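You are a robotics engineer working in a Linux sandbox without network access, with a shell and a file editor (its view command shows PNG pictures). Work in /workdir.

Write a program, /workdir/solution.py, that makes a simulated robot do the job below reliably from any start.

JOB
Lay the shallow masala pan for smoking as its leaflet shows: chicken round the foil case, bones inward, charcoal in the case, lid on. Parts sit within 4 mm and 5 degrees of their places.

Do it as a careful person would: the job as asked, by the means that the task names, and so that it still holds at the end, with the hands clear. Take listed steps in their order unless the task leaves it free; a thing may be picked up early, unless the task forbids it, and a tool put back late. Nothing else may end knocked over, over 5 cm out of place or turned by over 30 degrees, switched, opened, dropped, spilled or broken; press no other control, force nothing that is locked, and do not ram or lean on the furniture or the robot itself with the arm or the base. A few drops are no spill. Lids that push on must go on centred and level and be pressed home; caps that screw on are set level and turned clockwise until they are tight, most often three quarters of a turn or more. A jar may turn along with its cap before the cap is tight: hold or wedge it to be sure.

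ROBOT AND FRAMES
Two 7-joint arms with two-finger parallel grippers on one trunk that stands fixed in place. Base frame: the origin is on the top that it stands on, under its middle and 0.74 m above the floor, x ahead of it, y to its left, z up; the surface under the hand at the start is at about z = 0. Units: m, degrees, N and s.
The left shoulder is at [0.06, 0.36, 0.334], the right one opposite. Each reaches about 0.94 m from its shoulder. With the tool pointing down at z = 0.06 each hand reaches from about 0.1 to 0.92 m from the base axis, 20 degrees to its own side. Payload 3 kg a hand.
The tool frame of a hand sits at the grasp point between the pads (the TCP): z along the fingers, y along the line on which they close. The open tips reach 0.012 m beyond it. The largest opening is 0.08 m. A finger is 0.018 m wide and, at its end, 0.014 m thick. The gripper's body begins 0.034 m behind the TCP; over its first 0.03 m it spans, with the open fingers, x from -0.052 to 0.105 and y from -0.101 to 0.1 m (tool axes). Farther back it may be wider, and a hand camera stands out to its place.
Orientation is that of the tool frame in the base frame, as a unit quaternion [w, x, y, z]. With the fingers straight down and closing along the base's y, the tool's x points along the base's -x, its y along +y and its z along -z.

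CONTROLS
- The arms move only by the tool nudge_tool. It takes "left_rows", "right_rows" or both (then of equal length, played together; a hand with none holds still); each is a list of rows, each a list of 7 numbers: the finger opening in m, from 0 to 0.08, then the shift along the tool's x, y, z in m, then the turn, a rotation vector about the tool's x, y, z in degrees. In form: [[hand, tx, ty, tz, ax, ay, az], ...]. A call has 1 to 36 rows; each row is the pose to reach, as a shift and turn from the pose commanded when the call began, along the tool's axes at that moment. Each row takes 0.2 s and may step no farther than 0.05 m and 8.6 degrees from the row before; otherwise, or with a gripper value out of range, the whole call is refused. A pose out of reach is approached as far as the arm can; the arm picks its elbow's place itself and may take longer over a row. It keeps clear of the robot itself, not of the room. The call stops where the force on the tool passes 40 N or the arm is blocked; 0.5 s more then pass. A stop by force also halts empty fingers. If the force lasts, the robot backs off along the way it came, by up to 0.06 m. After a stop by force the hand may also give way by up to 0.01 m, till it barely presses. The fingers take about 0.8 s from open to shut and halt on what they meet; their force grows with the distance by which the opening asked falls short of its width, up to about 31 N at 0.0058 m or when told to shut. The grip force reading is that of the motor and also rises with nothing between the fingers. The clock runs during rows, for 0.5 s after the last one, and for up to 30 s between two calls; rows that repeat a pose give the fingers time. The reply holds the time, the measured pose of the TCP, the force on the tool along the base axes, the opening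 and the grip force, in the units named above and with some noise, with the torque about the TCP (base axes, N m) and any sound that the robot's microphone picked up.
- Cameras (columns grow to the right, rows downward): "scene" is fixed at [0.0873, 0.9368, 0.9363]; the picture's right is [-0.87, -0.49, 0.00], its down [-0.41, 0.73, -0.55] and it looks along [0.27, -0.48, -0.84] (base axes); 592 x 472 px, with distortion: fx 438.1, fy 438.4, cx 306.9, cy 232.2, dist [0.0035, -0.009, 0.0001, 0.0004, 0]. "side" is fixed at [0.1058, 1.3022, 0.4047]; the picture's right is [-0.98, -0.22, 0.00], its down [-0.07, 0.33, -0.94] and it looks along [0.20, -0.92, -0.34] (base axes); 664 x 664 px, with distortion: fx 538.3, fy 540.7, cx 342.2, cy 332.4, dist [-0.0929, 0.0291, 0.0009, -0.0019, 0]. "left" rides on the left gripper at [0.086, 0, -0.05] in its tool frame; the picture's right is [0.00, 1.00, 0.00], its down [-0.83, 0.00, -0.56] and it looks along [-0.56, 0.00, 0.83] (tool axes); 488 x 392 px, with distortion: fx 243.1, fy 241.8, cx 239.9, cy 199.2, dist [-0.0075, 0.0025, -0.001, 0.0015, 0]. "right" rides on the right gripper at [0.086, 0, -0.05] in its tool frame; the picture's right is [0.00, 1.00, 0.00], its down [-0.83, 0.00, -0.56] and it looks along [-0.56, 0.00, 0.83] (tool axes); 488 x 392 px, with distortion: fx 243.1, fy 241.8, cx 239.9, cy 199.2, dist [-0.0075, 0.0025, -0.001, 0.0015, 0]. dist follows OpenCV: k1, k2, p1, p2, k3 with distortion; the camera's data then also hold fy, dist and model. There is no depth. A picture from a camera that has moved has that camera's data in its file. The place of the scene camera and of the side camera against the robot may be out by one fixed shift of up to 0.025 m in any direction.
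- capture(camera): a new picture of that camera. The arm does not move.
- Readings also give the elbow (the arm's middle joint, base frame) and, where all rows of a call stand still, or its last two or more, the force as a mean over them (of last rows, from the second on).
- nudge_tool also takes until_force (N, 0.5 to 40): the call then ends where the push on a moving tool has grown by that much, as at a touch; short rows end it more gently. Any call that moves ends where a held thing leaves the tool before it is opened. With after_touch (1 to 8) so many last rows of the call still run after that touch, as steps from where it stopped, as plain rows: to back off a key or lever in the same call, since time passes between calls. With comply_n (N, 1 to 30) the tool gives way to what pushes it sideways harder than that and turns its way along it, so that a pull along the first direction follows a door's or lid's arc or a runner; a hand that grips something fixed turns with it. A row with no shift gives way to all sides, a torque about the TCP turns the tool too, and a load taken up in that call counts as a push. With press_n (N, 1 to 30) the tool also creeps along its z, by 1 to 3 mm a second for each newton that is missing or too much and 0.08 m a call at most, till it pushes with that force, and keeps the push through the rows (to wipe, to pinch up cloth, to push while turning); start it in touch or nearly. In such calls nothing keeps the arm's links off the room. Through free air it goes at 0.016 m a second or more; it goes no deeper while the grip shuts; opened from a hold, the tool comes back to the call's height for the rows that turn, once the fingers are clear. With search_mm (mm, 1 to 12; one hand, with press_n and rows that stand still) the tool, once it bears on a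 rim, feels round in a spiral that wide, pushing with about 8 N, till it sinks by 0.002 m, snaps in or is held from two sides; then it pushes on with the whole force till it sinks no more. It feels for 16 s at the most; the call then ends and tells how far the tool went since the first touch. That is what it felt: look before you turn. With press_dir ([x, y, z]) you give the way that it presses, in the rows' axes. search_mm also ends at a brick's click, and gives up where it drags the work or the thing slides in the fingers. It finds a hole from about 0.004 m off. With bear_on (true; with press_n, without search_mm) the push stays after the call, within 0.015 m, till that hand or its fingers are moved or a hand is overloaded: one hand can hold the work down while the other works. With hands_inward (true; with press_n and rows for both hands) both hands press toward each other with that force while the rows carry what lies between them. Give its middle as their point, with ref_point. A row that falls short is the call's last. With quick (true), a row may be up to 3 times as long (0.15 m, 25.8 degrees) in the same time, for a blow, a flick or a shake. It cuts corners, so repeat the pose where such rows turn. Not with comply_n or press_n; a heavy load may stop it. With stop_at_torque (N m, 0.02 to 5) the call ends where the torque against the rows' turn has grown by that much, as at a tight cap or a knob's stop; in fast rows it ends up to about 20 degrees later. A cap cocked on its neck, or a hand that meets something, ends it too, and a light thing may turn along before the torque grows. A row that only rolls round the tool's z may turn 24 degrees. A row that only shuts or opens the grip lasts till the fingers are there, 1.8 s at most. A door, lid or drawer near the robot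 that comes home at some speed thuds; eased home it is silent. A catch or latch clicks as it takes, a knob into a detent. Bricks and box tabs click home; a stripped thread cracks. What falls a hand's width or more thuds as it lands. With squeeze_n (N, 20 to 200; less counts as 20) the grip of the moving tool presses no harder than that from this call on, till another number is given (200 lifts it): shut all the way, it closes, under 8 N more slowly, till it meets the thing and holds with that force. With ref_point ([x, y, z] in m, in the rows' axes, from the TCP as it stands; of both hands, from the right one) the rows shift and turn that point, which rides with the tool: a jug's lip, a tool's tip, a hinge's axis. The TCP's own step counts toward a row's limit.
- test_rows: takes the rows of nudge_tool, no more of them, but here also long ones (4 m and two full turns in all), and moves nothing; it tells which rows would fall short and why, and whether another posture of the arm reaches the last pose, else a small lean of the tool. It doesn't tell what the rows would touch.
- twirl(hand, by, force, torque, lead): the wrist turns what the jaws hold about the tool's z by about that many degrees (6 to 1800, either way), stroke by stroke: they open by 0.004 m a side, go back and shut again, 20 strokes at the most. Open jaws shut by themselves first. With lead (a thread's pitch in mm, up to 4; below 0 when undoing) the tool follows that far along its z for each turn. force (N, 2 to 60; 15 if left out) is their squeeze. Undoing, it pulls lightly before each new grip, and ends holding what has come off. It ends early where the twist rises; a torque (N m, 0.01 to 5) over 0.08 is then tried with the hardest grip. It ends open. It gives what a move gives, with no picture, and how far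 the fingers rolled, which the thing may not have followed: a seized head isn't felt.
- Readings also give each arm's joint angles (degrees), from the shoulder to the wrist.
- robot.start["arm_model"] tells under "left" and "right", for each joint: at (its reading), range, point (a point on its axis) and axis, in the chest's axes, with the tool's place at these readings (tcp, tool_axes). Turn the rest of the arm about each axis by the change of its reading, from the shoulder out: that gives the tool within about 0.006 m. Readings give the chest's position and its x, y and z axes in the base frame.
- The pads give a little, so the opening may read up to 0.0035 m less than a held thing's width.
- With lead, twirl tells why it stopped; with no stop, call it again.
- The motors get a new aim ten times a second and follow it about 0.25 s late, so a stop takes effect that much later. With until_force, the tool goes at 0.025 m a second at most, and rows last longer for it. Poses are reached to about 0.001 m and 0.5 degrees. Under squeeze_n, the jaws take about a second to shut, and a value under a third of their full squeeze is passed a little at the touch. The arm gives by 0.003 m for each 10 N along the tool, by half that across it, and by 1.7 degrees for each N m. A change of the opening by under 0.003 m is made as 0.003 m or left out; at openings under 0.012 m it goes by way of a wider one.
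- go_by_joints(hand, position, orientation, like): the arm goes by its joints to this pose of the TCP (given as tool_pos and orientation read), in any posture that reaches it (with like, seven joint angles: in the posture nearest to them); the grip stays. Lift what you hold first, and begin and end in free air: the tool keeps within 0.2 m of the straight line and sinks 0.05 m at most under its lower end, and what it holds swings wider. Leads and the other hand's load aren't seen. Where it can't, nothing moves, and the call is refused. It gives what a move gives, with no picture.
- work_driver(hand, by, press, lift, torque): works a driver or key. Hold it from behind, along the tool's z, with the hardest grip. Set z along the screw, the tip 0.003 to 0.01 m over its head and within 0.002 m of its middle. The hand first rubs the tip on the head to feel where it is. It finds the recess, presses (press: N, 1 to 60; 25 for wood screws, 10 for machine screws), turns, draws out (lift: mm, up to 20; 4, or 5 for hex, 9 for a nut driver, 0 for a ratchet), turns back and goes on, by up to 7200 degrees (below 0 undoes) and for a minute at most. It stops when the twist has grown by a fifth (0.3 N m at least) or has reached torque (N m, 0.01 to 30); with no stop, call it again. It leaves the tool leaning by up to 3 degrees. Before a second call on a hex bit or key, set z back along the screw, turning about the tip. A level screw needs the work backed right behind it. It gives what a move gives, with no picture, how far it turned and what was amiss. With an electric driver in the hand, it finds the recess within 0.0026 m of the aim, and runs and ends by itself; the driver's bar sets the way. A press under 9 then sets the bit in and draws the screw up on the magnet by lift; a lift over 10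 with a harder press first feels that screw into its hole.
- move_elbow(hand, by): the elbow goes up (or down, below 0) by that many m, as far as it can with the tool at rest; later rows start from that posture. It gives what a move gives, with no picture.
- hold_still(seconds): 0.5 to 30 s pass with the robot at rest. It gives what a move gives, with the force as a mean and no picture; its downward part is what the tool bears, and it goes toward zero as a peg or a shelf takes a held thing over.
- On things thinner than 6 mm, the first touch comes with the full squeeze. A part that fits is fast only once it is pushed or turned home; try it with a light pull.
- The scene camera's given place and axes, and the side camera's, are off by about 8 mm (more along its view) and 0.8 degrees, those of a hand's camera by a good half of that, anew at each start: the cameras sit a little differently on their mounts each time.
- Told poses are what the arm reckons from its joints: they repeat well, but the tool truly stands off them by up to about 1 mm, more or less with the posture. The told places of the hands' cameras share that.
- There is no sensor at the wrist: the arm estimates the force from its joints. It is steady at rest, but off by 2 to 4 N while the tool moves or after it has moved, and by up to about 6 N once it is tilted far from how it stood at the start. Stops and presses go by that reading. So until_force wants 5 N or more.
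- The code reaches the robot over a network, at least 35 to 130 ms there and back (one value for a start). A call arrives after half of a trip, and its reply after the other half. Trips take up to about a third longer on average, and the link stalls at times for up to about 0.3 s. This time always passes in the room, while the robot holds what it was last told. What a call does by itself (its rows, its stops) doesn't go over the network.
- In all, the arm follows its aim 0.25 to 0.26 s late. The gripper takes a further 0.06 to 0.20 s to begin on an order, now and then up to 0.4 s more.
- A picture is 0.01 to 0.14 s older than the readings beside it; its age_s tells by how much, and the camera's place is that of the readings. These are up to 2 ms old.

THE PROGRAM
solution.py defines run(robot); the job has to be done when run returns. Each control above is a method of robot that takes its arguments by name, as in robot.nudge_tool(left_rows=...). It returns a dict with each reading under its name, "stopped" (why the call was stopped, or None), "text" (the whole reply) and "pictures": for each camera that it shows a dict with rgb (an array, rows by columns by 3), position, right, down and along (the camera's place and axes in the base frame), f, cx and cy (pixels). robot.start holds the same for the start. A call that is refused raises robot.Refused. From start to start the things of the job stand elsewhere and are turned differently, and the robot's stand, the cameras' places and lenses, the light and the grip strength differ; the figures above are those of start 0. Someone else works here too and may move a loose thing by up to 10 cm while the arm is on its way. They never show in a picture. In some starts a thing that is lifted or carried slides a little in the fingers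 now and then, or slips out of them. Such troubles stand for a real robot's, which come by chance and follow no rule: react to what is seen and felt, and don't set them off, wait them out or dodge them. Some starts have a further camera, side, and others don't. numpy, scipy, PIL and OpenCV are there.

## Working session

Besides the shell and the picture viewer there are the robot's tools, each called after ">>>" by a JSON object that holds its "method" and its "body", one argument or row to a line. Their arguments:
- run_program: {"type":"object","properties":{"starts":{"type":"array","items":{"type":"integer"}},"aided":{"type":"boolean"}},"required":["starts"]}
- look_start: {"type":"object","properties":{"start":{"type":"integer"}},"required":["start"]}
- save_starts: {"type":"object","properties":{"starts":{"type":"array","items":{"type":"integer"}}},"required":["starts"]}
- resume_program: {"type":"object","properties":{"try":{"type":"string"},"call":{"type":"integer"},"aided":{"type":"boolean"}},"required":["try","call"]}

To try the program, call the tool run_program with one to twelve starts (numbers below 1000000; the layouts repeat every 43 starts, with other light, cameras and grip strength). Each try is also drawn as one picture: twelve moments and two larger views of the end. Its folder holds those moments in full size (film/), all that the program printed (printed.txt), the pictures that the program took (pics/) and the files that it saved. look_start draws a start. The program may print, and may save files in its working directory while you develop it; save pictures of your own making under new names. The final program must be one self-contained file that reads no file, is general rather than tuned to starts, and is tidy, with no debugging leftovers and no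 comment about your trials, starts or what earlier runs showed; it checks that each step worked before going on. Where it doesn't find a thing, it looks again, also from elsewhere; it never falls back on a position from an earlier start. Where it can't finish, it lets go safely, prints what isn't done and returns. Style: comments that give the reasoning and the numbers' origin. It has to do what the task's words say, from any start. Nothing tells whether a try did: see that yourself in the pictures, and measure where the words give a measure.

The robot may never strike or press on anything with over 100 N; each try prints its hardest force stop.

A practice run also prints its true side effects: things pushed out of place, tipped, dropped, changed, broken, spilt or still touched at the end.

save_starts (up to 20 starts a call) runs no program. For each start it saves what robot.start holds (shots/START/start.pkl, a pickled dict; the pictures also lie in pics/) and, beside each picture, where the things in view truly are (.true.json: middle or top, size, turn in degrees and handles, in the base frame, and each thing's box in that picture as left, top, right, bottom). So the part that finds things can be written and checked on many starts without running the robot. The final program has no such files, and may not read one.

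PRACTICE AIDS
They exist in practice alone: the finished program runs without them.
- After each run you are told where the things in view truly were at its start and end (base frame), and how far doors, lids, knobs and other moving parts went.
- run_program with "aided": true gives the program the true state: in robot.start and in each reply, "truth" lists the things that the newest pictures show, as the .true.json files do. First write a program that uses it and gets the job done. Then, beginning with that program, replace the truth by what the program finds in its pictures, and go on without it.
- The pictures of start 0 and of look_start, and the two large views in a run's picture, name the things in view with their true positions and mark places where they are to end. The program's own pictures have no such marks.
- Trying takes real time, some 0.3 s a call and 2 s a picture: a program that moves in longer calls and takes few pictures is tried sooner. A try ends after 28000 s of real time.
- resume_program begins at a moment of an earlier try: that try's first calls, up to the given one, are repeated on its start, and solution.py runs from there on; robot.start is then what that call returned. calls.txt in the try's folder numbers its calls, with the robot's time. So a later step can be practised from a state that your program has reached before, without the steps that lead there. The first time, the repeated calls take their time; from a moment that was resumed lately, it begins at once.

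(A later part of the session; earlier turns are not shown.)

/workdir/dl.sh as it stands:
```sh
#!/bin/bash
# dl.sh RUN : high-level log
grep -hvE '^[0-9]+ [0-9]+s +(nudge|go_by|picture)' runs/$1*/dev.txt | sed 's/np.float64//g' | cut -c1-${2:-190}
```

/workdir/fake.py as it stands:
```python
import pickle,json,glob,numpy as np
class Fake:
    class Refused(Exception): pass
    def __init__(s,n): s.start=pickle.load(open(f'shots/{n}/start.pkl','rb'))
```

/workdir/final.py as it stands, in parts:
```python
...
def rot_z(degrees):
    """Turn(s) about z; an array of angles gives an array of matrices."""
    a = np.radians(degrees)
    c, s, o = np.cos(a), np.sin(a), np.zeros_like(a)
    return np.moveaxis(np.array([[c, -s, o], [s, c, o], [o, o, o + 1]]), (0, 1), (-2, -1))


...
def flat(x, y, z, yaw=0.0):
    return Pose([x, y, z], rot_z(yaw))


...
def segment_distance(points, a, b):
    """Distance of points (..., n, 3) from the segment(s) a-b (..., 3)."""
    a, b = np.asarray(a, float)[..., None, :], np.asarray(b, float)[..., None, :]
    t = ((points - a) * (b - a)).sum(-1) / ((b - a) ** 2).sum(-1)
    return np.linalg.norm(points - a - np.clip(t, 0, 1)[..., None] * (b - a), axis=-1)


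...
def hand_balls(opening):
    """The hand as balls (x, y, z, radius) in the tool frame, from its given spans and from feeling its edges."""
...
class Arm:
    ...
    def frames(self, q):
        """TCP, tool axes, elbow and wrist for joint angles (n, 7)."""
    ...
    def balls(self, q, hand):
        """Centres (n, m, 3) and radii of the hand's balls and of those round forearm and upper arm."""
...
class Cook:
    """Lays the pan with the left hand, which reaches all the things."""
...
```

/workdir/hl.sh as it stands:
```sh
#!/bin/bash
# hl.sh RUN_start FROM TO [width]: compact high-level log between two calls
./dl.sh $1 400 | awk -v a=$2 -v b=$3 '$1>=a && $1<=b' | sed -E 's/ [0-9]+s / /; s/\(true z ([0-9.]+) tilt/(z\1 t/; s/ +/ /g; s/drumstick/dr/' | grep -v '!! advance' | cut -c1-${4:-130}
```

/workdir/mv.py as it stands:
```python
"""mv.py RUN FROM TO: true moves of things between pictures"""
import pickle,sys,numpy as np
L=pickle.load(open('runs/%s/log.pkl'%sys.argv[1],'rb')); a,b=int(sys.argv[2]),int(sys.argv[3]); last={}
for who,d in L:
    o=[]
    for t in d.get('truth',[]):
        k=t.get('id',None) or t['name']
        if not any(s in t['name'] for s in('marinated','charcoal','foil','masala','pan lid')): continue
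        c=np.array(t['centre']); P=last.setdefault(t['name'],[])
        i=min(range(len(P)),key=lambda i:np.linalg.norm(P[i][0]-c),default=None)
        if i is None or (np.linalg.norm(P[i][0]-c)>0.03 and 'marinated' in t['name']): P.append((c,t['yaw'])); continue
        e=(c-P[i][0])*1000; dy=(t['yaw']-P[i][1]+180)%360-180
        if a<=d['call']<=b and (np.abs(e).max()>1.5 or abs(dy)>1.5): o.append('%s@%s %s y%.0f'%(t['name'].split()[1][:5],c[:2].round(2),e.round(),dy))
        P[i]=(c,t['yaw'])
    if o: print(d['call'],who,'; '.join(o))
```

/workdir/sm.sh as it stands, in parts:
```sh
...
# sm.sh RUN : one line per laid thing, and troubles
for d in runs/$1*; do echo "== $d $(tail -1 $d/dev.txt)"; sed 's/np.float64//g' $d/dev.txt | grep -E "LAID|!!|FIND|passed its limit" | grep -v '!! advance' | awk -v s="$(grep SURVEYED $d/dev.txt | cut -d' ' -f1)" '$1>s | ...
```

```bash
cd /workdir; ./hl.sh 058_start1090 85 520 150 | grep -v "see dr\|check\|confirm" | cut -c1-140 | head -70; grep -c "" runs/058_start1090/dev.txt; grep "STOPPED" runs/058_start1090/dev.txt | cut -c1-210 | head -20
```

```text
91 see foil case [1.29] [0.2949 0.4444 0.008 ] yaw -2.7 tilt 0 ERR -2.1 -0.6 yaw 0.0 (z0.0230 t 0)
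91 LAID foil case seen [-0.2 -0.8 0. ] [ 0. -0. 0.] TRUE [ 1.1 -0.9 15. ] yaw 0 tilt 0
91 LAY dr
91 TAKE dr [0.185 0.784 0.02 ] yaw 4 lean 35 width 0.029 cost 9
105 SET dr [0.075 0.013 0.024] 10
113 test left hand would fall short: row 2, 3, 4, 5 (row 2: the arm would meet the robot's body; short by 0.01 m and 0.0 degrees; another po
130 LAID dr seen [ 0. -0.9 0. ] [-0. 0. 2.8] TRUE [ 0.7 -1.3 -0.5] yaw 3 tilt 0
130 LAY dr
130 TAKE dr [0.282 0.799 0.02 ] yaw 8 lean 42 width 0.029 cost 6
144 SET dr [-0.049 0.058 0.024] 130
149 REFUSED go_by_joints it found no way there; nothing moved
154 !! set_down the hand was held up match 1.67
157 FIND dr
157 FIND pan
167 TAKE dr [0.266 0.486 0.024] yaw 133 lean 35 width 0.029 cost 176
169 REFUSED go_by_joints it found no way there; nothing moved
178 !! take the hand was held up match 0.58
179 FIND dr
179 FIND pan
188 TAKE dr [0.266 0.486 0.024] yaw 132 lean 35 width 0.029 cost 182
190 REFUSED go_by_joints it found no way there; nothing moved
199 !! take the hand was held up match 0.55
200 FIND dr
200 FIND pan
209 TAKE dr [0.266 0.486 0.024] yaw 133 lean 35 width 0.029 cost 190
211 REFUSED go_by_joints it found no way there; nothing moved
220 !! take the hand was held up match 0.58
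221 FIND dr
221 FIND pan
231 TAKE dr [0.267 0.484 0.024] yaw 133 lean 35 width 0.029 cost 205
233 REFUSED go_by_joints it found no way there; nothing moved
242 !! take the hand was held up match 0.56
243 FIND dr
243 FIND pan
253 TAKE dr [0.266 0.486 0.024] yaw 134 lean 35 width 0.029 cost 187
255 REFUSED go_by_joints it found no way there; nothing moved
265 !! take the fingers closed to 0.016 m, not 0.029 match 0.56
267 FIND dr
267 FIND pan
282 TAKE dr [0.27 0.479 0.024] yaw 129 lean 45 width 0.033 cost 83
307 STAGED dr seen [-2.2 2.5 0. ] [-0. 0. -0.4]
307 TAKE dr [0.286 0.79 0.02 ] yaw -127 lean 42 width 0.029 cost 2
319 SET dr [-0.049 0.058 0.024] 130
321 REFUSED go_by_joints it found no way there; nothing moved
331 !! set_down the hand was held up match 1.70
332 FIND dr
332 FIND pan
342 TAKE dr [0.249 0.503 0.024] yaw 132 lean 42 width 0.029 cost 113
344 REFUSED go_by_joints it found no way there; nothing moved
351 LAY dr
351 TAKE dr [0.378 0.814 0.02 ] yaw 14 lean 42 width 0.029 cost 5
368 SET dr [-0.026 -0.071 0.024] -110
382 LAID dr seen [-0.1 -0.7 0. ] [ 0. -0. 0.9] TRUE [ 0.8 -1.2 -0.5] yaw 1 tilt 0
382 LAY dr
382 TAKE dr [0.196 0.717 0.02 ] yaw 4 lean 35 width 0.029 cost 27
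398 SET dr [0.049 0.058 0.024] 50
415 LAID dr seen [-0.1 -0.5 0. ] [ 0. 0. -0.7] TRUE [-0. -0.5 -0.5] yaw 0 tilt 0
415 LAY dr
415 TAKE dr [0.291 0.732 0.02 ] yaw 8 lean 42 width 0.029 cost 7
434 SET dr [-0.075 0.013 0.024] 170
449 LAID dr seen [ 0.4 -1.2 0. ] [-0. 0. -1.2] TRUE [ 1.4 -0.7 -0.5] yaw -1 tilt 0
449 LAY dr
449 TAKE dr [0.388 0.747 0.02 ] yaw 14 lean 35 width 0.029 cost 6
465 SET dr [ 0.026 -0.071 0.024] -70
478 LAID dr seen [-0.8 -6.8 0. ] [0. 0. 6.4] TRUE [ 6.7 -7.4 12.5] yaw 9 tilt 37
485 FIND dr
485 FIND pan
501 TAKE dr [0.315 0.369 0.024] yaw -74 lean 42 width 0.029 cost 188
514 !! take the hand was held up match 0.60
515 FIND dr
1033
125 194s       nudge [0.3665, 0.4543, 0.0373] [-122, -27, 120, 164, 156, 37, 40] [-1.8, -0.6, 1.4] 0.0256 STOPPED stopped in row 7 (left hand): the force on the tool changed by as much as was asked; the command
154 223s       nudge [0.2662, 0.4836, 0.0925] [-126, 8, 112, 168, -59, 56, -13] [1.0, -0.6, -1.6] 0.0288 STOPPED stopped in row 4 (left hand): the arm was blocked (arm near the robot's body); the commanded pose
155 227s       nudge [0.2662, 0.4837, 0.0339] [-131, -22, 125, 167, -40, 28, -20] [0.0, -0.8, -0.1] 0.0288 STOPPED stopped in row 17 (left hand): the force on the tool changed by as much as was asked; the comma
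157 229s       nudge [0.2658, 0.4837, 0.0677] [-121, -8, 111, 169, -49, 40, -17] [1.5, -0.6, 0.3] 0.0376 STOPPED stopped in row 4 (left hand): the arm was blocked (arm near the robot's body); the commanded pose
178 251s       nudge [0.2729, 0.4769, 0.0296] [-137, -19, 126, 169, -52, 22, -17] [2.1, -1.2, 0.6] 0.0376 STOPPED stopped in row 3 (left hand): the force on the tool changed by as much as was asked; the command
199 272s       nudge [0.2731, 0.4773, 0.0299] [-137, -19, 126, 168, -48, 22, -18] [0.5, 0.0, 1.8] 0.0376 STOPPED stopped in row 3 (left hand): the force on the tool changed by as much as was asked; the commande
220 293s       nudge [0.2737, 0.4765, 0.0291] [-136, -19, 126, 168, -46, 22, -19] [1.1, -0.5, 2.2] 0.0376 STOPPED stopped in row 3 (left hand): the force on the tool changed by as much as was asked; the command
221 294s       nudge [0.2736, 0.477, 0.0592] [-128, -6, 113, 170, -53, 34, -17] [1.3, -0.6, 0.6] 0.0376 STOPPED stopped in row 4 (left hand): the arm was blocked (arm near the robot's body); the commanded pose 
242 315s       nudge [0.2737, 0.4761, 0.0285] [-136, -19, 125, 169, -48, 21, -18] [0.3, -0.3, 3.7] 0.0376 STOPPED stopped in row 3 (left hand): the force on the tool changed by as much as was asked; the command
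293 378s       nudge [0.2618, 0.4931, 0.0328] [-128, -26, 124, 168, -39, 27, -21] [1.8, 0.8, 3.1] 0.0472 STOPPED stopped in row 3 (left hand): the force on the tool changed by as much as was asked; the commande
327 418s       nudge [0.251, 0.5028, 0.0385] [-134, -20, 122, 169, -49, 28, -17] [0.6, -1.4, 1.3] 0.0296 STOPPED stopped in row 7 (left hand): the force on the tool changed by as much as was asked; the commande
331 421s       nudge [0.2513, 0.5018, 0.0648] [-128, -8, 113, 170, -56, 39, -15] [2.2, 0.8, 0.4] 0.0376 STOPPED stopped in row 1 (left hand): the arm was blocked (arm near the robot's body); the commanded pose 
332 422s       nudge [0.2509, 0.5021, 0.0685] [-134, -4, 117, 170, -59, 42, -14] [0.7, -0.3, -0.3] 0.0376 STOPPED stopped in row 2 (left hand): the arm was blocked (arm near the robot's body); the commanded pos
377 471s       nudge [0.2675, 0.3794, 0.0363] [-124, -36, 114, 162, 70, 72, -14] [1.0, 1.0, 2.5] 0.0292 STOPPED stopped in row 7 (left hand): the force on the tool changed by as much as was asked; the commanded
410 508s       nudge [0.3443, 0.499, 0.0286] [-34, 13, 9, 162, -152, 30, -8] [1.1, -0.4, -0.2] 0.0284 STOPPED stopped in row 3 (left hand): the force on the tool changed by as much as was asked; the commanded p
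444 547s       nudge [0.226, 0.4622, 0.0383] [-97, 37, 66, 161, -62, 71, 20] [1.0, 1.1, -0.9] 0.0284 STOPPED stopped in row 7 (left hand): the force on the tool changed by as much as was asked; the commanded po
473 578s       nudge [0.3168, 0.3776, 0.0446] [-93, 52, 65, 150, 140, -20, -68] [1.0, 0.3, -0.6] 0.0284 STOPPED stopped in row 6 (left hand): the force on the tool changed by as much as was asked; the commanded
514 621s       nudge [0.3096, 0.375, 0.0512] [-101, 56, 64, 151, 146, -19, -76] [-0.6, 1.1, -0.2] 0.0364 STOPPED stopped in row 5 (left hand): the force on the tool changed by as much as was asked; the commande
```

```bash
cd /workdir; grep -h "arm was blocked" runs/05*/dev.txt runs/04[4-9]*/dev.txt | wc -l; grep -c "arm was blocked" runs/05*/dev.txt runs/04[4-9]*/dev.txt | grep -v ":0"; cat > y7.py <<'E'
exec(open('final.py').read())
from fake import Fake
import glob,re
c=Cook(Fake(5)); a=c.arm; print(a.limits.tolist(), a.shoulder)
c.room.leaflets=[flat(0.54,0.65,0,-1)]
Q=[];B=[];F=[]
for f in glob.glob('runs/05[2-8]*/dev.txt'):
    for l in open(f):
        m=re.search(r'nudge \[(.*?)\] \[(.*?)\]',l)
        if m and int(l.split()[0])>30: Q.append(eval(m.group(2))); B.append('arm was blocked' in l); F.append(f[5:18]+' '+l.split()[0])
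Q=np.array(Q,float);B=np.array(B)
def own(q):
    self=a; hand=hand_balls(0.08); centres,radii=self.balls(q,hand)
    outer, outer_radii = centres[:, :-6], radii[:-6]
    cross = rot_z(self.sense * q[:, 0]) @ np.array([0, 0.065, 0])
    foot = self.shoulder * [1, 1, 0.1]
    _, _, elbow, wrist = self.frames(q)
    D=[segment_distance(outer, self.shoulder * [1, 1, 0], self.shoulder) - 0.075,
            segment_distance(outer, foot - [0.01, 0, 0], foot - [0.08, 0, 0]) - 0.10,
            segment_distance(outer, self.shoulder - cross, self.shoulder + cross) - 0.07,
            segment_distance(outer, np.broadcast_to(self.shoulder, elbow.shape), elbow) - 0.07]
    links=centres[:,-8:]
    return np.c_[np.array([(d-outer_radii).min(1) for d in D]).T,(segment_distance(links,self.shoulder*[1,1,0],self.shoulder))[:,:5],np.linalg.norm(wrist-self.shoulder,axis=1)]*1000
np.set_printoptions(suppress=True,linewidth=200)
O=own(Q)
for i in np.nonzero(B)[0]: print(F[i],Q[i],O[i].round())
print(np.percentile(O[~B],[0,0.1,0.5,1,2,5],axis=0).round())
E
python3 y7.py; grep -h " test " runs/05[2-8]*/dev.txt | cut -c20-260 | head -8
```

```text
22
runs/052_start1043/dev.txt:1
runs/052_start1064/dev.txt:11
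runs/053_start1064/dev.txt:5
runs/058_start1090/dev.txt:5
[[-164.0, 164.0], [-99.0, 99.0], [-164.0, 164.0], [6.0, 174.0], [-164.0, 164.0], [-33.0, 179.0], [-209.0, 119.0]] [0.0601 0.3599 0.334 ]
058_start1090 154 [-126.    8.  112.  168.  -59.   56.  -13.] [ 76.  86.  34.  91. 268. 245. 219. 205. 213. 247.]
058_start1090 157 [-121.   -8.  111.  169.  -49.   40.  -17.] [ 70.  70.  28.  85. 260. 234. 214. 201. 209. 241.]
058_start1090 221 [-128.   -6.  113.  170.  -53.   34.  -17.] [ 68.  70.  24.  80. 254. 228. 208. 196. 206. 235.]
058_start1090 331 [-128.   -8.  113.  170.  -56.   39.  -15.] [ 64.  61.  24.  80. 250. 228. 208. 196. 206. 235.]
058_start1090 332 [-134.   -4.  117.  170.  -59.   42.  -14.] [ 64.  62.  26.  80. 251. 229. 208. 196. 206. 235.]
052_start1043 171 [-127.  -12.  109.  168.  -52.   36.  -19.] [ 80.  81.  33.  91. 265. 240. 219. 205. 213. 247.]
052_start1064 418 [-138.  -58.  121.  122.   58.   97.  -15.] [265. 250. 282. 236. 494. 477. 440. 406. 365. 487.]
052_start1064 419 [-139.  -59.  122.  122.   59.   97.  -15.] [261. 246. 283. 236. 491. 474. 439. 405. 365. 487.]
052_start1064 824 [ 130.    0. -142.  169. -131.  -26. -154.] [ 20.  64.  12.  54. 210. 237. 214. 201. 209. 241.]
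052_start1064 879 [-103.    0.  106.  165.  -65.   90.    8.] [ 87. 115.  48. 107. 273. 262. 235. 220. 223. 264.]
052_start1064 881 [-103.    0.  106.  165.  -65.   90.    8.] [ 87. 115.  48. 107. 273. 262. 235. 220. 223. 264.]
052_start1064 883 [-103.    0.  106.  165.  -65.   90.    8.] [ 87. 115.  48. 107. 273. 262. 235. 220. 223. 264.]
052_start1064 927 [ 110.   -1. -122.  168. -132.  -26. -154.] [ 23.  67.   9.  57. 215. 243. 219. 205. 213. 247.]
052_start1064 933 [ 108.    5. -122.  170. -127.  -27. -160.] [ 21.  64.   4.  54. 207. 232. 208. 196. 206. 235.]
052_start1064 991 [ 100.    0. -109.  167. -133.  -25.   24.] [ 27.  66.  10.  68. 221. 249. 225. 210. 216. 252.]
052_start1064 993 [  96.   -2. -104.  167. -135.  -25.   27.] [ 25.  66.   7.  66. 219. 249. 225. 210. 216. 252.]
052_start1064 998 [ 131.   -1. -137.  168. -117.  -21.   22.] [ 66.  93.  34.  83. 224. 242. 219. 205. 213. 247.]
053_start1064 632 [-88.   2. 117. 165. -74.  89.   5.] [102. 136.  54. 107. 274. 262. 235. 220. 223. 264.]
053_start1064 634 [-87.   0. 116. 166. -74.  90.   5.] [ 95. 131.  47. 101. 266. 255. 230. 215. 219. 258.]
053_start1064 636 [-87.   0. 116. 166. -74.  90.   5.] [ 95. 131.  47. 101. 266. 255. 230. 215. 219. 258.]
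053_start1064 638 [-87.   0. 116. 166. -74.  90.   5.] [ 95. 131.  47. 101. 266. 255. 230. 215. 219. 258.]
053_start1064 640 [-87.   0. 116. 166. -74.  90.   5.] [ 95. 131.  47. 101. 266. 255. 230. 215. 219. 258.]
[[ 13.  25.   4.  20. 194. 199. 186. 177. 193. 213.]
 [ 20.  55.   7.  45. 209. 212. 186. 177. 193. 213.]
 [ 44.  65.  12.  58. 230. 224. 197. 186. 200. 224.]
 [ 58.  73.  26.  70. 237. 231. 208. 196. 206. 235.]
 [ 71.  82.  34.  85. 247. 242. 219. 205. 213. 247.]
 [ 85.  95.  47. 101. 258. 259. 235. 220. 223. 264.]]
ft hand would fall short: row 1, 2, 3, 4, 5 (row 1: the arm would meet the robot's body; short by 0.018 m and 0.0 degrees; another posture of the arm reaches the last pose)
ft hand would fall short: row 1, 2, 3, 4, 5 (row 1: the arm would meet the robot's body; short by 0.02 m and 0.0 degrees; another posture of the arm reaches the last pose)
ft hand would fall short: row 1, 2, 3, 4, 5 (row 1: the arm would meet the robot's body; short by 0.025 m and 0.0 degrees; another posture of the arm reaches the last pose)
ft hand would fall short: row 1, 2, 3, 4, 5 (row 1: the arm would meet the robot's body; short by 0.015 m and 0.0 degrees; another posture of the arm reaches the last pose)
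ft hand would fall short: row 1, 2, 3, 4, 5 (row 1: the arm would meet the robot's body; short by 0.02 m and 0.0 degrees; another posture of the arm reaches the last pose)
ft hand would fall short: row 1, 2, 3, 4, 5 (row 1: the arm would meet the robot's body; short by 0.021 m and 1.0 degrees; another posture of the arm reaches the last pose)
ft hand would fall short: row 1, 2, 3, 4 (row 1: the arm would meet the robot's body; short by 0.03 m and 0.0 degrees; no clear posture reaches the last pose from here; it does with the tool turned by [2.0, 14.0, -5.0] degrees about the base
ft hand would fall short: row 1, 2, 3, 4, 5 (row 1: the arm would meet the robot's body; short by 0.02 m and 0.0 degrees; no clear posture reaches the last pose from here; it does with the tool turned by [2.0, 14.0, -5.0] degrees about the b
```

```bash
cd /workdir; grep -h "arm was blocked" runs/05[2-8]*/dev.txt | sed 's/.*STOPPED//' | cut -c1-110 | sed 's/row [0-9]*/row/' | sort | uniq -c; python3 - <<'E'
s=open('y7.py').read(); s=s[:s.index('def own')]
exec(s)
np.set_printoptions(suppress=True,linewidth=200)
m=(Q[:,3]>=164)
print(m.sum())
# mirror-normalise: table of q4 against q2 for |q3| in 95..145
for lo,hi in ((0,60),(60,95),(95,150)):
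    print('q3',lo,hi)
    for q4 in range(164,175,2):
        k=(Q[:,3]>=q4)&(Q[:,3]<q4+2)&(abs(Q[:,2])>=lo)&(abs(Q[:,2])<hi)
        print(q4,['%d/%d'%((B&k&(Q[:,1]>=e)&(Q[:,1]<e+10)).sum(),(k&(Q[:,1]>=e)&(Q[:,1]<e+10)).sum()) for e in range(-45,45,10)])
E
```

```text
     19  stopped in row (left hand): the arm was blocked (arm near the robot's body); the commanded pose is now the 
      1  stopped in row (left hand): the arm was blocked; the commanded pose is now the measured one  
      2  stopped in row (left hand): the arm was blocked; the commanded pose is now the measured one {'until_force':
[[-164.0, 164.0], [-99.0, 99.0], [-164.0, 164.0], [6.0, 174.0], [-164.0, 164.0], [-33.0, 179.0], [-209.0, 119.0]] [0.0601 0.3599 0.334 ]
1372
q3 0 60
164 ['0/1', '0/1', '0/4', '0/10', '0/4', '0/10', '0/20', '0/0', '0/0']
166 ['0/6', '0/0', '0/2', '0/26', '0/6', '0/15', '0/7', '0/0', '0/0']
168 ['0/8', '0/0', '0/16', '0/9', '0/6', '0/3', '0/0', '0/0', '0/0']
170 ['0/7', '0/1', '0/3', '0/0', '0/7', '0/0', '0/0', '0/0', '0/0']
172 ['0/5', '0/0', '0/0', '0/0', '0/0', '0/0', '0/0', '0/0', '0/0']
174 ['0/2', '0/0', '0/0', '0/0', '0/0', '0/0', '0/0', '0/0', '0/0']
q3 60 95
164 ['0/16', '0/15', '0/10', '0/2', '0/0', '0/0', '0/6', '0/22', '0/9']
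166 ['0/6', '0/3', '0/1', '0/1', '0/0', '0/0', '0/2', '0/9', '0/9']
168 ['0/2', '0/3', '0/11', '0/0', '0/0', '0/2', '0/0', '0/0', '0/0']
170 ['0/1', '0/0', '0/2', '0/0', '0/0', '0/0', '0/0', '0/0', '0/0']
172 ['0/8', '0/1', '0/0', '0/0', '0/0', '0/0', '0/0', '0/0', '0/0']
174 ['0/11', '0/2', '0/0', '0/0', '0/0', '0/0', '0/0', '0/0', '0/0']
q3 95 150
164 ['0/6', '0/16', '0/9', '0/10', '4/7', '0/4', '0/50', '0/30', '0/6']
166 ['0/1', '0/4', '0/5', '0/5', '6/9', '0/7', '0/17', '0/36', '0/3']
168 ['0/8', '0/2', '0/18', '2/7', '3/25', '1/3', '0/11', '0/22', '0/3']
170 ['0/2', '0/0', '0/0', '2/6', '1/16', '1/1', '0/5', '0/6', '0/1']
172 ['0/3', '0/0', '0/2', '0/1', '0/2', '0/0', '0/0', '0/6', '0/8']
174 ['0/0', '0/0', '0/0', '0/0', '0/0', '0/0', '0/0', '0/6', '0/21']
```

```bash
cd /workdir; ./hl.sh 058_start1090 157 283 150 | grep "see\|confirm dr\|TAKE" | cut -c1-140 | head -12; python3 mv.py 058_start1090 150 480 | grep -i "case" | head; grep picture runs/058_start1090/dev.txt | awk '$1>160 && $1<180'
```

```text
167 confirm dr True [0.64, 0.24, 0.63] [0.2658 0.4858 0.0235] yaw 134.6 tilt 0 ERR 2.8 -3.2 yaw 4.6 (z0.0360 t 32)
167 TAKE dr [0.266 0.486 0.024] yaw 133 lean 35 width 0.029 cost 176
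173 see dr [0.65] [0.2693 0.4811 0.0235] yaw 126.8 tilt 0 ERR 6.3 -7.9 yaw -3.2 (z0.0360 t 32)
175 see dr [0.58] [0.2702 0.48 0.0235] yaw 126.1 tilt 0 ERR 7.2 -9.0 yaw -3.9 (z0.0360 t 32)
188 confirm dr True [0.66, 0.29, 0.68] [0.2661 0.4856 0.0235] yaw 134.5 tilt 0 ERR 3.1 -3.4 yaw 3.5 (z0.0360 t 32)
188 TAKE dr [0.266 0.486 0.024] yaw 132 lean 35 width 0.029 cost 182
194 see dr [0.66] [0.2695 0.4815 0.0235] yaw 126.8 tilt 0 ERR 6.5 -7.5 yaw -4.2 (z0.0360 t 32)
196 see dr [0.55] [0.27 0.4808 0.0235] yaw 127.5 tilt 0 ERR 7.0 -8.2 yaw -3.5 (z0.0360 t 32)
209 confirm dr True [0.62, 0.34, 0.65] [0.2662 0.4859 0.0235] yaw 134.9 tilt 0 ERR 3.2 -3.1 yaw 3.9 (z0.0360 t 31)
209 TAKE dr [0.266 0.486 0.024] yaw 133 lean 35 width 0.029 cost 190
215 see dr [0.65] [0.2694 0.4814 0.0235] yaw 127.8 tilt 0 ERR 6.4 -7.6 yaw -3.2 (z0.0360 t 31)
217 see dr [0.58] [0.2705 0.4805 0.0235] yaw 128.4 tilt 0 ERR 7.5 -8.5 yaw -2.6 (z0.0360 t 31)
161 233s    picture 27 find/find
164 236s    picture 28 find
167 240s    picture 29 find/confirm
173 245s    picture 30 approach
175 246s    picture 31 approach
```

```bash
cd /workdir && wc -l src/*.py && cat src/42_cook.py
```

```text
    1 src/00_dev.py
  135 src/10_base.py
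  344 src/20_motion.py
  152 src/30_picture.py
   91 src/31_shapes.py
   64 src/32_spotting.py
  221 src/40_things.py
  273 src/41_eyes.py
  437 src/42_cook.py
   32 src/dev_help.py
   85 src/dev_run.py
 1835 total


# ---------------------------------------------------------------- the job

PARKED = Pose([0.20, -0.70, 0.42], pointing_down(90))       # the right hand, out of the left arm's way
HOVER, LOW = 0.10, 0.04     # heights over a grip: clear of all loose things, and for a last look
TOUCH = 7                   # N; the force reading itself wanders by 4
SQUEEZE = 20                # N, the gentlest grip there is


class Cook:
    """Lays the pan with the left hand, which reaches all the things."""

    def __init__(self, robot):
        self.room = Room(robot)
        self.arm = self.room.arms["left"]
        self.scene = Scene(robot, self.arm)
        self.held = None        # the thing in the hand
        self.hold = None        # its pose in the tool frame
        self.source = None      # and the stroke by which it was taken
        self.laid = {}          # the things in the pan and their places, in the order of laying
        self.blocked = []       # tool poses on the way to which the hand was held up

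    # -- choosing grips and ways

    def opening(self, thing, grip, pose):
        """7 mm to spare at each side, or between laid pieces as much of that as there is room for."""
        for play in (0.014, 0.011):
            if self.hand_gap(thing, pose @ grip.pose, grip.width + play) > 0.004:
                return min(grip.width + play, 0.08)
        return grip.width + thing.play

    def strokes(self, tool):
        """Ways down to a tool pose. By the pan's wall they start farther in, where the arm has more room."""
        inward = (self.scene.pan.pose.p - tool.p) * [1, 1, 0]
        if 0.05 < np.linalg.norm(inward) < RIM_RADIUS:
            inward /= np.linalg.norm(inward)
            return [[tool.shifted(shift * inward + [0, 0, HOVER]), tool.shifted(0.002 * inward + [0, 0, LOW]), tool]
                    for shift in (0.005, 0.05)]
        return [[tool.shifted([0, 0, HOVER]), tool.shifted([0, 0, LOW]), tool]]

    def stroke(self, tool):
        strokes = self.strokes(tool)
        return len(strokes) > 1 and easiest(strokes, self.arm.effort)[0] or strokes[0]

    def gap(self, thing, centres, radii):
        """The least gap to the other things of balls that come straight down to these centres."""
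        points = np.vstack([other.points for other in self.scene.others(thing)])
        points = points[cdist(points[:, :2], centres[:1, :2])[:, 0] < 0.3]
        above = np.maximum(centres[:, 2:] - points[:, 2], 0)
        return (np.hypot(cdist(centres[:, :2], points[:, :2]), above) - radii[:, None]).min(initial=1.0)

    def hand_gap(self, thing, tool, opening):
        """The fingers count as 3 mm thinner: unlike the rest of the hand, they may brush what they pass."""
        balls = hand_balls(opening)
        return self.gap(thing, tool(balls[:, :3]), balls[:, 3] - 0.003 * (balls[:, 2] > -0.03))

    def failures(self, tool):
        """How often the hand was held up on its way to about this pose."""
        return sum(distance < 0.01 and angle < 6 for distance, angle in map(tool.gap, self.blocked))

    def cost(self, thing, grip, pose):
        """How awkward it is to come down to a grip on a thing in this pose; infinite if it can't be done."""
        tool = pose @ grip.pose
        gap = self.hand_gap(thing, tool, grip.width + thing.play)
        if gap < 0:
            return np.inf
        return (4e6 * max(0, 0.006 - gap) ** 2 + 200 * self.failures(tool)
                + min(self.arm.effort(stroke, NO_LOAD) for stroke in self.strokes(tool)))

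    # -- taking and setting down

    def go(self, *poses, **how):
        if not self.arm.move(*poses, **how):
            self.blocked.append(poses[-1])
            raise Setback("the hand was held up")

    def travel(self, stroke, onward=()):
        try:
            self.arm.travel([*stroke, *onward])
        except Setback:
            self.blocked.append(stroke[-1])
            raise

    def lower(self, tool):
        """Feel the way down to a pose; returns how far above it the tool has ended.

        The arm may lag by 2 mm to a side; a short last move in the same direction cuts that to 0.5.
        """
        self.arm.move(tool.shifted([0, 0, 0.008]), step=0.005, until_force=TOUCH + 2)
        if self.arm.pose.p[2] < tool.p[2] + 0.01:
            self.arm.move(tool, step=0.003, until_force=TOUCH)
        return self.arm.pose.p[2] - tool.p[2]

    def approach(self, thing, grip, onward=()):
        """Come down toward a grip, looking twice on the way; returns the stroke as the thing then lies."""
        arm, scene = self.arm, self.scene
        stroke = self.stroke(thing.pose @ grip.pose)
        hover, low, _ = [thing.pose.inv() @ pose for pose in stroke]
        arm.set_grip(self.opening(thing, grip, thing.pose))
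        self.travel(stroke, onward)
        pictures = [scene.picture()]
        scene.see(thing, pictures, 0.008, 10)
        self.go(thing.pose @ low)
        pictures.append(scene.picture())
        scene.see(thing, pictures, 0.004, 6)
        scene.verify(thing, pictures)
        return thing.pose @ hover, thing.pose @ low, thing.pose @ grip.pose

    def reach(self, low, tool):
        """Bring the open fingers down round a thing."""
        self.go(low)
        if self.lower(tool) > 0.0025:
            self.blocked.append(tool)
            raise Setback("the hand was held up")

    def take(self, thing, grip, stroke):
        """Go on down, grip the thing and lift it."""
        arm, (hover, low, tool) = self.arm, stroke
        self.reach(low, tool)
        arm.set_grip(0, squeeze_n=200 if thing is self.scene.lid else SQUEEZE)
        if abs(arm.width - grip.width) > 0.006:
            raise Setback("the fingers closed to %.3f m, not %.3f" % (arm.width, grip.width))
        # The fingers centre it between them; any miss along the pads stays.
        self.source = stroke
        self.held, self.hold = thing, (grip.pose @ Pose(tool.inv()(arm.pose.p) * [1, 0, 1])).inv()
        points = thinned(self.hold(thing.shape.points), 0.4 * thing.shape.size)
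        arm.load, arm.held_width = np.c_[points, np.full(len(points), 0.003)], arm.width
        self.go(low, hover)

    def way_down(self, place):
        """Bring the held thing over its place, as the pan now stands; returns the stroke and the picture."""
        pan = self.scene.pan
        # Half of its rim, seen past the hand, now and then puts a pan that was just found 3 mm off.
        for allowed in (0.0025, 0.004, 0.005):
            stroke, before = self.stroke(pan.pose @ place @ self.hold.inv()), pan.pose
            self.travel(stroke)
            picture = self.scene.picture()
            if self.scene.check(pan, picture, allowed):
                return [pan.pose @ before.inv() @ pose for pose in stroke], picture
        raise Setback("the pan doesn't show where it should")

    def way_to_seat(self, place):
        """As way_down, for the lid. Its skirt has 1.5 mm of play, so it is seen in one picture with the rim."""
        arm, lid, pan = self.arm, self.scene.lid, self.scene.pan
        for _ in range(3):
            _, picture = self.way_down(place)
            expected = arm.pose @ self.hold
            self.scene.see_held_lid(picture, expected)
            self.hold = arm.pose.inv() @ lid.pose
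            distance, angle = lid.pose.gap(expected)
            if distance < 0.005 and angle < 3:
                rim = RIM.fit([picture], pan.pose, sliding(0.0015))[1]
                # Let go just above its seat, it drops in; a skirt that rubs under the stiff arm jerks the pan.
                return self.stroke((rim @ place @ self.hold.inv()).shifted([0, 0, 0.002]))
        raise Setback("it keeps sliding in the fingers")

    def set_down(self, stroke):
        """Lower the held thing along a stroke, let go, and see where it has come to lie."""
        arm, scene, thing, (hover, low, tool) = self.arm, self.scene, self.held, stroke
        in_pan = scene.pan.holds(tool.p)
        self.go(low, step=0.02)
        early = self.lower(tool) > 0.005        # it has slid down in the fingers, or rests on something
        thing.pose, self.held, arm.load = tool @ self.hold, None, NO_LOAD
        arm.set_grip(arm.width + (thing.play if in_pan else 0.012))
        if thing is scene.charcoal and in_pan and not early:
            self.right_charcoal(tool)
        self.withdraw(thing, stroke)

    def withdraw(self, thing, stroke):
        """Rise from a thing, looking twice on the way."""
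        self.go(stroke[1], step=0.01)
        near = self.scene.picture()
        self.go(stroke[0])
        self.scene.see(thing, [self.scene.picture(), near], 0.005, 8)

    def right_charcoal(self, tool):
        """With the open fingers round its top: rock it back past plumb and ease it onto its level foot.

        The finger moves with the arm, since jaws that open would let it swing over again.
        """
        charcoal = self.scene.charcoal
        tips = charcoal.pose.R @ charcoal.TIPS
        touch = tool.shifted((self.arm.opening - charcoal.widths[1]) / 2 * charcoal.pose.R[:, 1] + [0, 0, 0.0005])
        for lead, step in ((0.004, 0.002), (-0.0025, 0.001), (0.004, 0.001)):      # tipped, its top is 4 mm over
            self.go(touch.shifted(lead * tips), step=step)

    def let_go(self):
        """Lower what is held till it is borne, open the fingers and rise clear of the things."""
        arm = self.arm
        # Unless it is nearly down, it goes back to where it came from.
        with suppress(Setback):
            if len(arm.load) and arm.pose(arm.load[:, :3])[:, 2].min() > 0.085:
                arm.travel(self.source)
                arm.move(self.source[1], step=0.01, until_force=TOUCH + 2)
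        if len(arm.load):
            lowest = arm.pose(arm.load[:, :3])[:, 2].min()
            arm.load = NO_LOAD
            arm.move(arm.pose.shifted([0, 0, -lowest]), step=0.004, until_force=TOUCH)
        if self.held:
            self.held.pose, self.held = arm.pose @ self.hold, None      # where to look for it first
        if arm.opening == 0:
            arm.set_grip(arm.width + 0.009)
        if arm.pose.p[2] < 0.13:
            arm.move(arm.pose.at_height(0.13), step=0.015)

    # -- laying

    def by_way_of_tray(self, thing, grips, rest, place):
        """Move a thing to a free spot on the tray where it rests so and can be taken on toward its place."""
        tray = self.scene.tray
        self.scene.check(tray, self.scene.look_at(tray.pose.p, FAR))
        priced = [(self.cost(thing, grip, thing.pose), grip) for grip in grips]
        grips = [grip for price, grip in sorted(priced, key=lambda pair: max(pair[0], 60)) if np.isfinite(price)]
        spots = [flat(x, y, TRAY_FLOOR, yaw) @ rest for yaw in (0, 45, -45, 90, -90, 135, -135, 180)
                 for y in (0.06, 0, -0.06) for x in (0, 0.09, -0.09)]
        points = thinned(thing.shape.points, 0.008)

        def cost(choice):
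            grip, pose = choice[0], tray.pose @ choice[1]
            if self.gap(thing, pose(points), np.full(len(points), 0.004)) < 0.004:
                return np.inf
            price = self.cost(thing, grip, pose)
            return price + self.choose(thing, place, pose)[1] if np.isfinite(price) else price
        choice, _ = easiest([(grip, spot) for grip in grips[:3] for spot in spots], cost, 60)
        if choice is None:
            raise Setback("there is no way to take hold of it")
        self.take(thing, choice[0], self.approach(thing, choice[0]))
        stroke = self.stroke(tray.pose @ choice[1] @ self.hold.inv())
        self.travel(stroke)
        self.set_down(stroke)

    def arrival(self, thing, grip, place):
        """How a thing held so is best set in its place (a round one may be turned), and the cost."""
        pan = self.scene.pan
        places = [place @ flat(0, 0, 0, yaw) for yaw in range(0, 360, 360 if thing.turn else 45)]
        if pan.holds(thing.pose.p) and not thing.turn:      # the charcoal may be in it
            places = [Pose(place.p, pan.pose.R.T @ thing.pose.R)]
        return easiest(places, lambda place: self.cost(thing, grip, pan.pose @ place), 20)

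    def grips(self, thing):
        """The grips for a thing's next move: into its place, or onto its foot first."""
        # Each degree that a piece lies askew in the pan takes 1 mm of the hand's room, unless the hand stays straight.
        twists = (0, 2, -2, 4, -4, 7, -7) if thing.turn and self.scene.pan.holds(thing.pose.p) else (0,)
        return [Grip(Pose(grip.pose.p, rot_z(twist) @ grip.pose.R), grip.width)
                for twist in twists for grip in (thing.grips() if thing.upright else [thing.turning_up()[0]])]

    def choose(self, thing, place, pose=None):
        """The best of these grips, and the cost."""
        there = copy(thing)
        there.pose = pose or thing.pose

        def cost(grip):
            price = self.cost(thing, grip, there.pose)
            return price + self.arrival(thing, grip, place)[1] if there.upright and np.isfinite(price) else price
        return easiest(self.grips(there), cost, 60)

    def handholds(self, thing):
        """Plain grips on a thing. Where the hand has no room, it grips askew, which turns the thing its way."""
        return easiest([thing.plain_grips(twist) for twist in (0, 20, -20, 40, -40)],
                       lambda grips: min(self.cost(thing, grip, thing.pose) for grip in grips), 400)[0] or []

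    def obstacle(self, thing):
        """The last laid of a thing's neighbours, if they keep the fingers from it."""
        near = [other for other in self.laid if other is not self.scene.case and apart(other.pose.p, thing.pose.p) < 0.1]

        def has_room(grip):
            tool = thing.pose @ grip.pose
            return self.hand_gap(thing, tool, grip.width + thing.play) > 0 and not self.failures(tool)
        return near[-1] if near and not any(map(has_room, self.grips(thing))) else None

    def advance(self, thing, place, share):
        """One move toward a thing's place: straight there, or to the tray to get a better hold of it."""
        grip, _ = self.choose(thing, place)
        base = self.scene.base(thing, thing.pose.p)
        # To turn a thing up, the hand lies nearly level; off the tray it might meet what belongs to others.
        if (grip is None or (base is not self.scene.pan and self.cost(thing, grip, thing.pose) > 150)
                or (base is None and not thing.upright)):
            self.by_way_of_tray(thing, self.handholds(thing), thing.rest, place)
        elif not thing.upright:
            self.by_way_of_tray(thing, [grip], thing.turning_up()[1], place)
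        else:
            stroke = self.approach(thing, grip)
            if self.sits(thing, place, share):      # it only looked amiss from farther off
                self.go(stroke[0])
            elif thing.tipped:
                self.reach(*[pose.shifted(0.003 * thing.pose.R @ thing.TIPS) for pose in stroke[1:]])
                self.right_charcoal(stroke[2])
                self.withdraw(thing, stroke)
            else:
                self.take(thing, grip, stroke)
                self.set_down(self.way_down(self.arrival(thing, grip, place)[0])[0])

    def move_lid(self, place):
        """Carry the lid level, in straight lines that keep it off the arm's column, and set it down."""
        arm, lid, pan = self.arm, self.scene.lid, self.scene.pan

        def carry(choice):
            grip, place = choice
            start, end = lid.pose @ grip.pose, pan.pose @ place @ grip.pose
            via = start.toward(end, 2)[0].at_height(max(start.p[2], end.p[2]) + HOVER)
            out = (via.p - arm.shoulder) * [1, 1, 0]
            via = via.shifted(out * max(0, 0.33 / np.linalg.norm(out) - 1))
            return [start.shifted([0, 0, HOVER]), via, end.shifted([0, 0, HOVER]), end]

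        def cost(choice):
            price = self.cost(lid, choice[0], lid.pose)
            return price + arm.effort([lid.pose.shifted([0, 0, HOVER]) @ choice[0].pose, lid.pose @ choice[0].pose,
                                       *carry(choice)]) if np.isfinite(price) else price
        # The hand turns about as the arm swings round its column.
        goal = pan.pose @ place
        swing = heading(goal.p - arm.shoulder) - heading(lid.pose.p - arm.shoulder)
        choice, _ = easiest([(grip, place @ flat(0, 0, 0, lid.pose.yaw + share * swing - goal.yaw))
                             for share in (1, 0.5, 0) for grip in lid.grips()], cost, 90)
        if choice is None:
            raise Setback("there is no way to carry it")
        way = carry(choice)
        self.take(lid, choice[0], self.approach(lid, choice[0], way))
        if place is LID_SEAT:
            arm.move(*way[1:-1], step=0.02)     # if it falls short, way_to_seat goes on by joints
            self.set_down(self.way_to_seat(choice[1]))
        else:
            self.go(*way[1:-1], step=0.02)
            self.set_down(self.stroke(way[-1]))

    def sits(self, thing, place, share):
        """Whether a thing was last seen within this share of the 4 mm allowed, and within 4 of the 5 degrees."""
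        distance, angle = thing.pose.gap(self.scene.pan.pose @ place)
        return distance < 0.004 * share and (angle < 4 or not thing.turn) and not thing.tipped

    def lay(self, thing, place):
        """Move a thing till it is seen in its place, with room left for the error of the seeing."""
        scene = self.scene
        for attempt in range(12):
            share = 0.65 if attempt < 4 else 0.8
            moved = thing if thing is scene.lid else self.obstacle(thing) or thing
            try:
                if thing is scene.lid:
                    self.move_lid(place)
                elif moved is thing:
                    self.advance(thing, place, share)
                else:
                    self.by_way_of_tray(moved, moved.grips(), moved.rest, self.laid.pop(moved))
            except Setback as trouble:
                self.recover(moved, trouble)
                if thing is not scene.lid:      # only a close look is good enough for the small things
                    continue
            if self.sits(thing, place, share):
                return
        raise Failed("the %s is not in its place" % thing.name)

    def recover(self, thing, trouble):
        print("%s: %s" % (thing.name, trouble))
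        self.let_go()
        if not isinstance(trouble, Misjudged):
            self.scene.find(thing)

    def still_sits(self, thing, pictures):
        """Whether a laid thing is in its place: in pictures from above or, if in doubt, at a close look."""
        place, last = self.laid[thing], thing.pose
        try:
            self.scene.see(thing, pictures, 0.005, 7)
            # These pictures are good to 2 mm and 4 degrees; unless they show a change, the last close look stands.
            distance, angle = last.gap(thing.pose)
            if distance < 0.002 and angle < 4 and not thing.tipped:
                thing.pose = last
                return self.sits(thing, place, 1)
        except Setback:
            self.scene.find(thing)
        grip, _ = easiest(thing.grips(), lambda grip: self.arm.effort(self.stroke(thing.pose @ grip.pose)))
        if grip is None or not thing.upright:
            return False
        try:
            self.go(self.approach(thing, grip)[0])
        except Setback as trouble:
            self.recover(thing, trouble)
            return False
        return self.sits(thing, place, 0.8)

    def misplaced(self):
        """The last laid thing that no longer sits, if there is one."""
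        pictures = self.scene.look_into_pan()
        if not self.scene.check(self.scene.pan, pictures[0], 0.0025):
            pictures = self.scene.look_into_pan()
        return next((thing for thing in reversed(self.laid) if not self.still_sits(thing, pictures)), None)

    def open_steps(self):
        return [(kind, place) for kind, place in STEPS if place not in self.laid.values()]

    def fill(self):
        """Lay what is missing, in the leaflet's order, till a look from above shows nothing amiss."""
        for _ in range(30):
            kind, place = next(iter(self.open_steps()), (None, None))
            # Once the charcoal stands, it is in the hand's way; so the chicken is checked before that, too.
            thing = self.misplaced() if kind in (Charcoal, None) else None
            if thing:
                place = self.laid.pop(thing)
            elif kind:
                # The one that is easiest to lay; if none can go straight there, the one farthest from the arm's column.
                thing = min((thing for thing in self.scene.things if type(thing) is kind and thing not in self.laid),
                            key=lambda thing: (self.choose(thing, place)[1], -apart(thing.pose.p, self.arm.shoulder)))
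            else:
                return
            self.lay(thing, place)
            self.laid[thing] = place
        raise Failed("the things in the pan keep shifting")

    def cover(self):
        """Put the lid on. If the chicken has shifted meanwhile, lift it off again and put that right."""
        scene, aside = self.scene, self.scene.lid.pose
        for _ in range(3):
            self.fill()
            self.room.covered = scene.pan
            before = scene.look_into_pan()
            self.lay(scene.lid, LID_SEAT)
            if not scene.has_shifted(before):
                return
            self.lay(scene.lid, scene.pan.pose.inv() @ aside)
            self.room.covered = None
        raise Failed("the chicken keeps shifting under the lid")

    def work(self):
        scene = self.scene
        self.room.arms["right"].travel([PARKED])
        self.arm.set_grip(0.08)
        scene.survey()
        self.cover()


def run(robot):
    cook = Cook(robot)
    try:
        cook.work()
    except (Failed, robot.Refused) as trouble:
        steps = [kind.name for kind, _ in cook.open_steps()] + ["lid"]
        print("Stopped: %s. Not done: %s." % (trouble, ", ".join(steps)))
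        cook.let_go()
```

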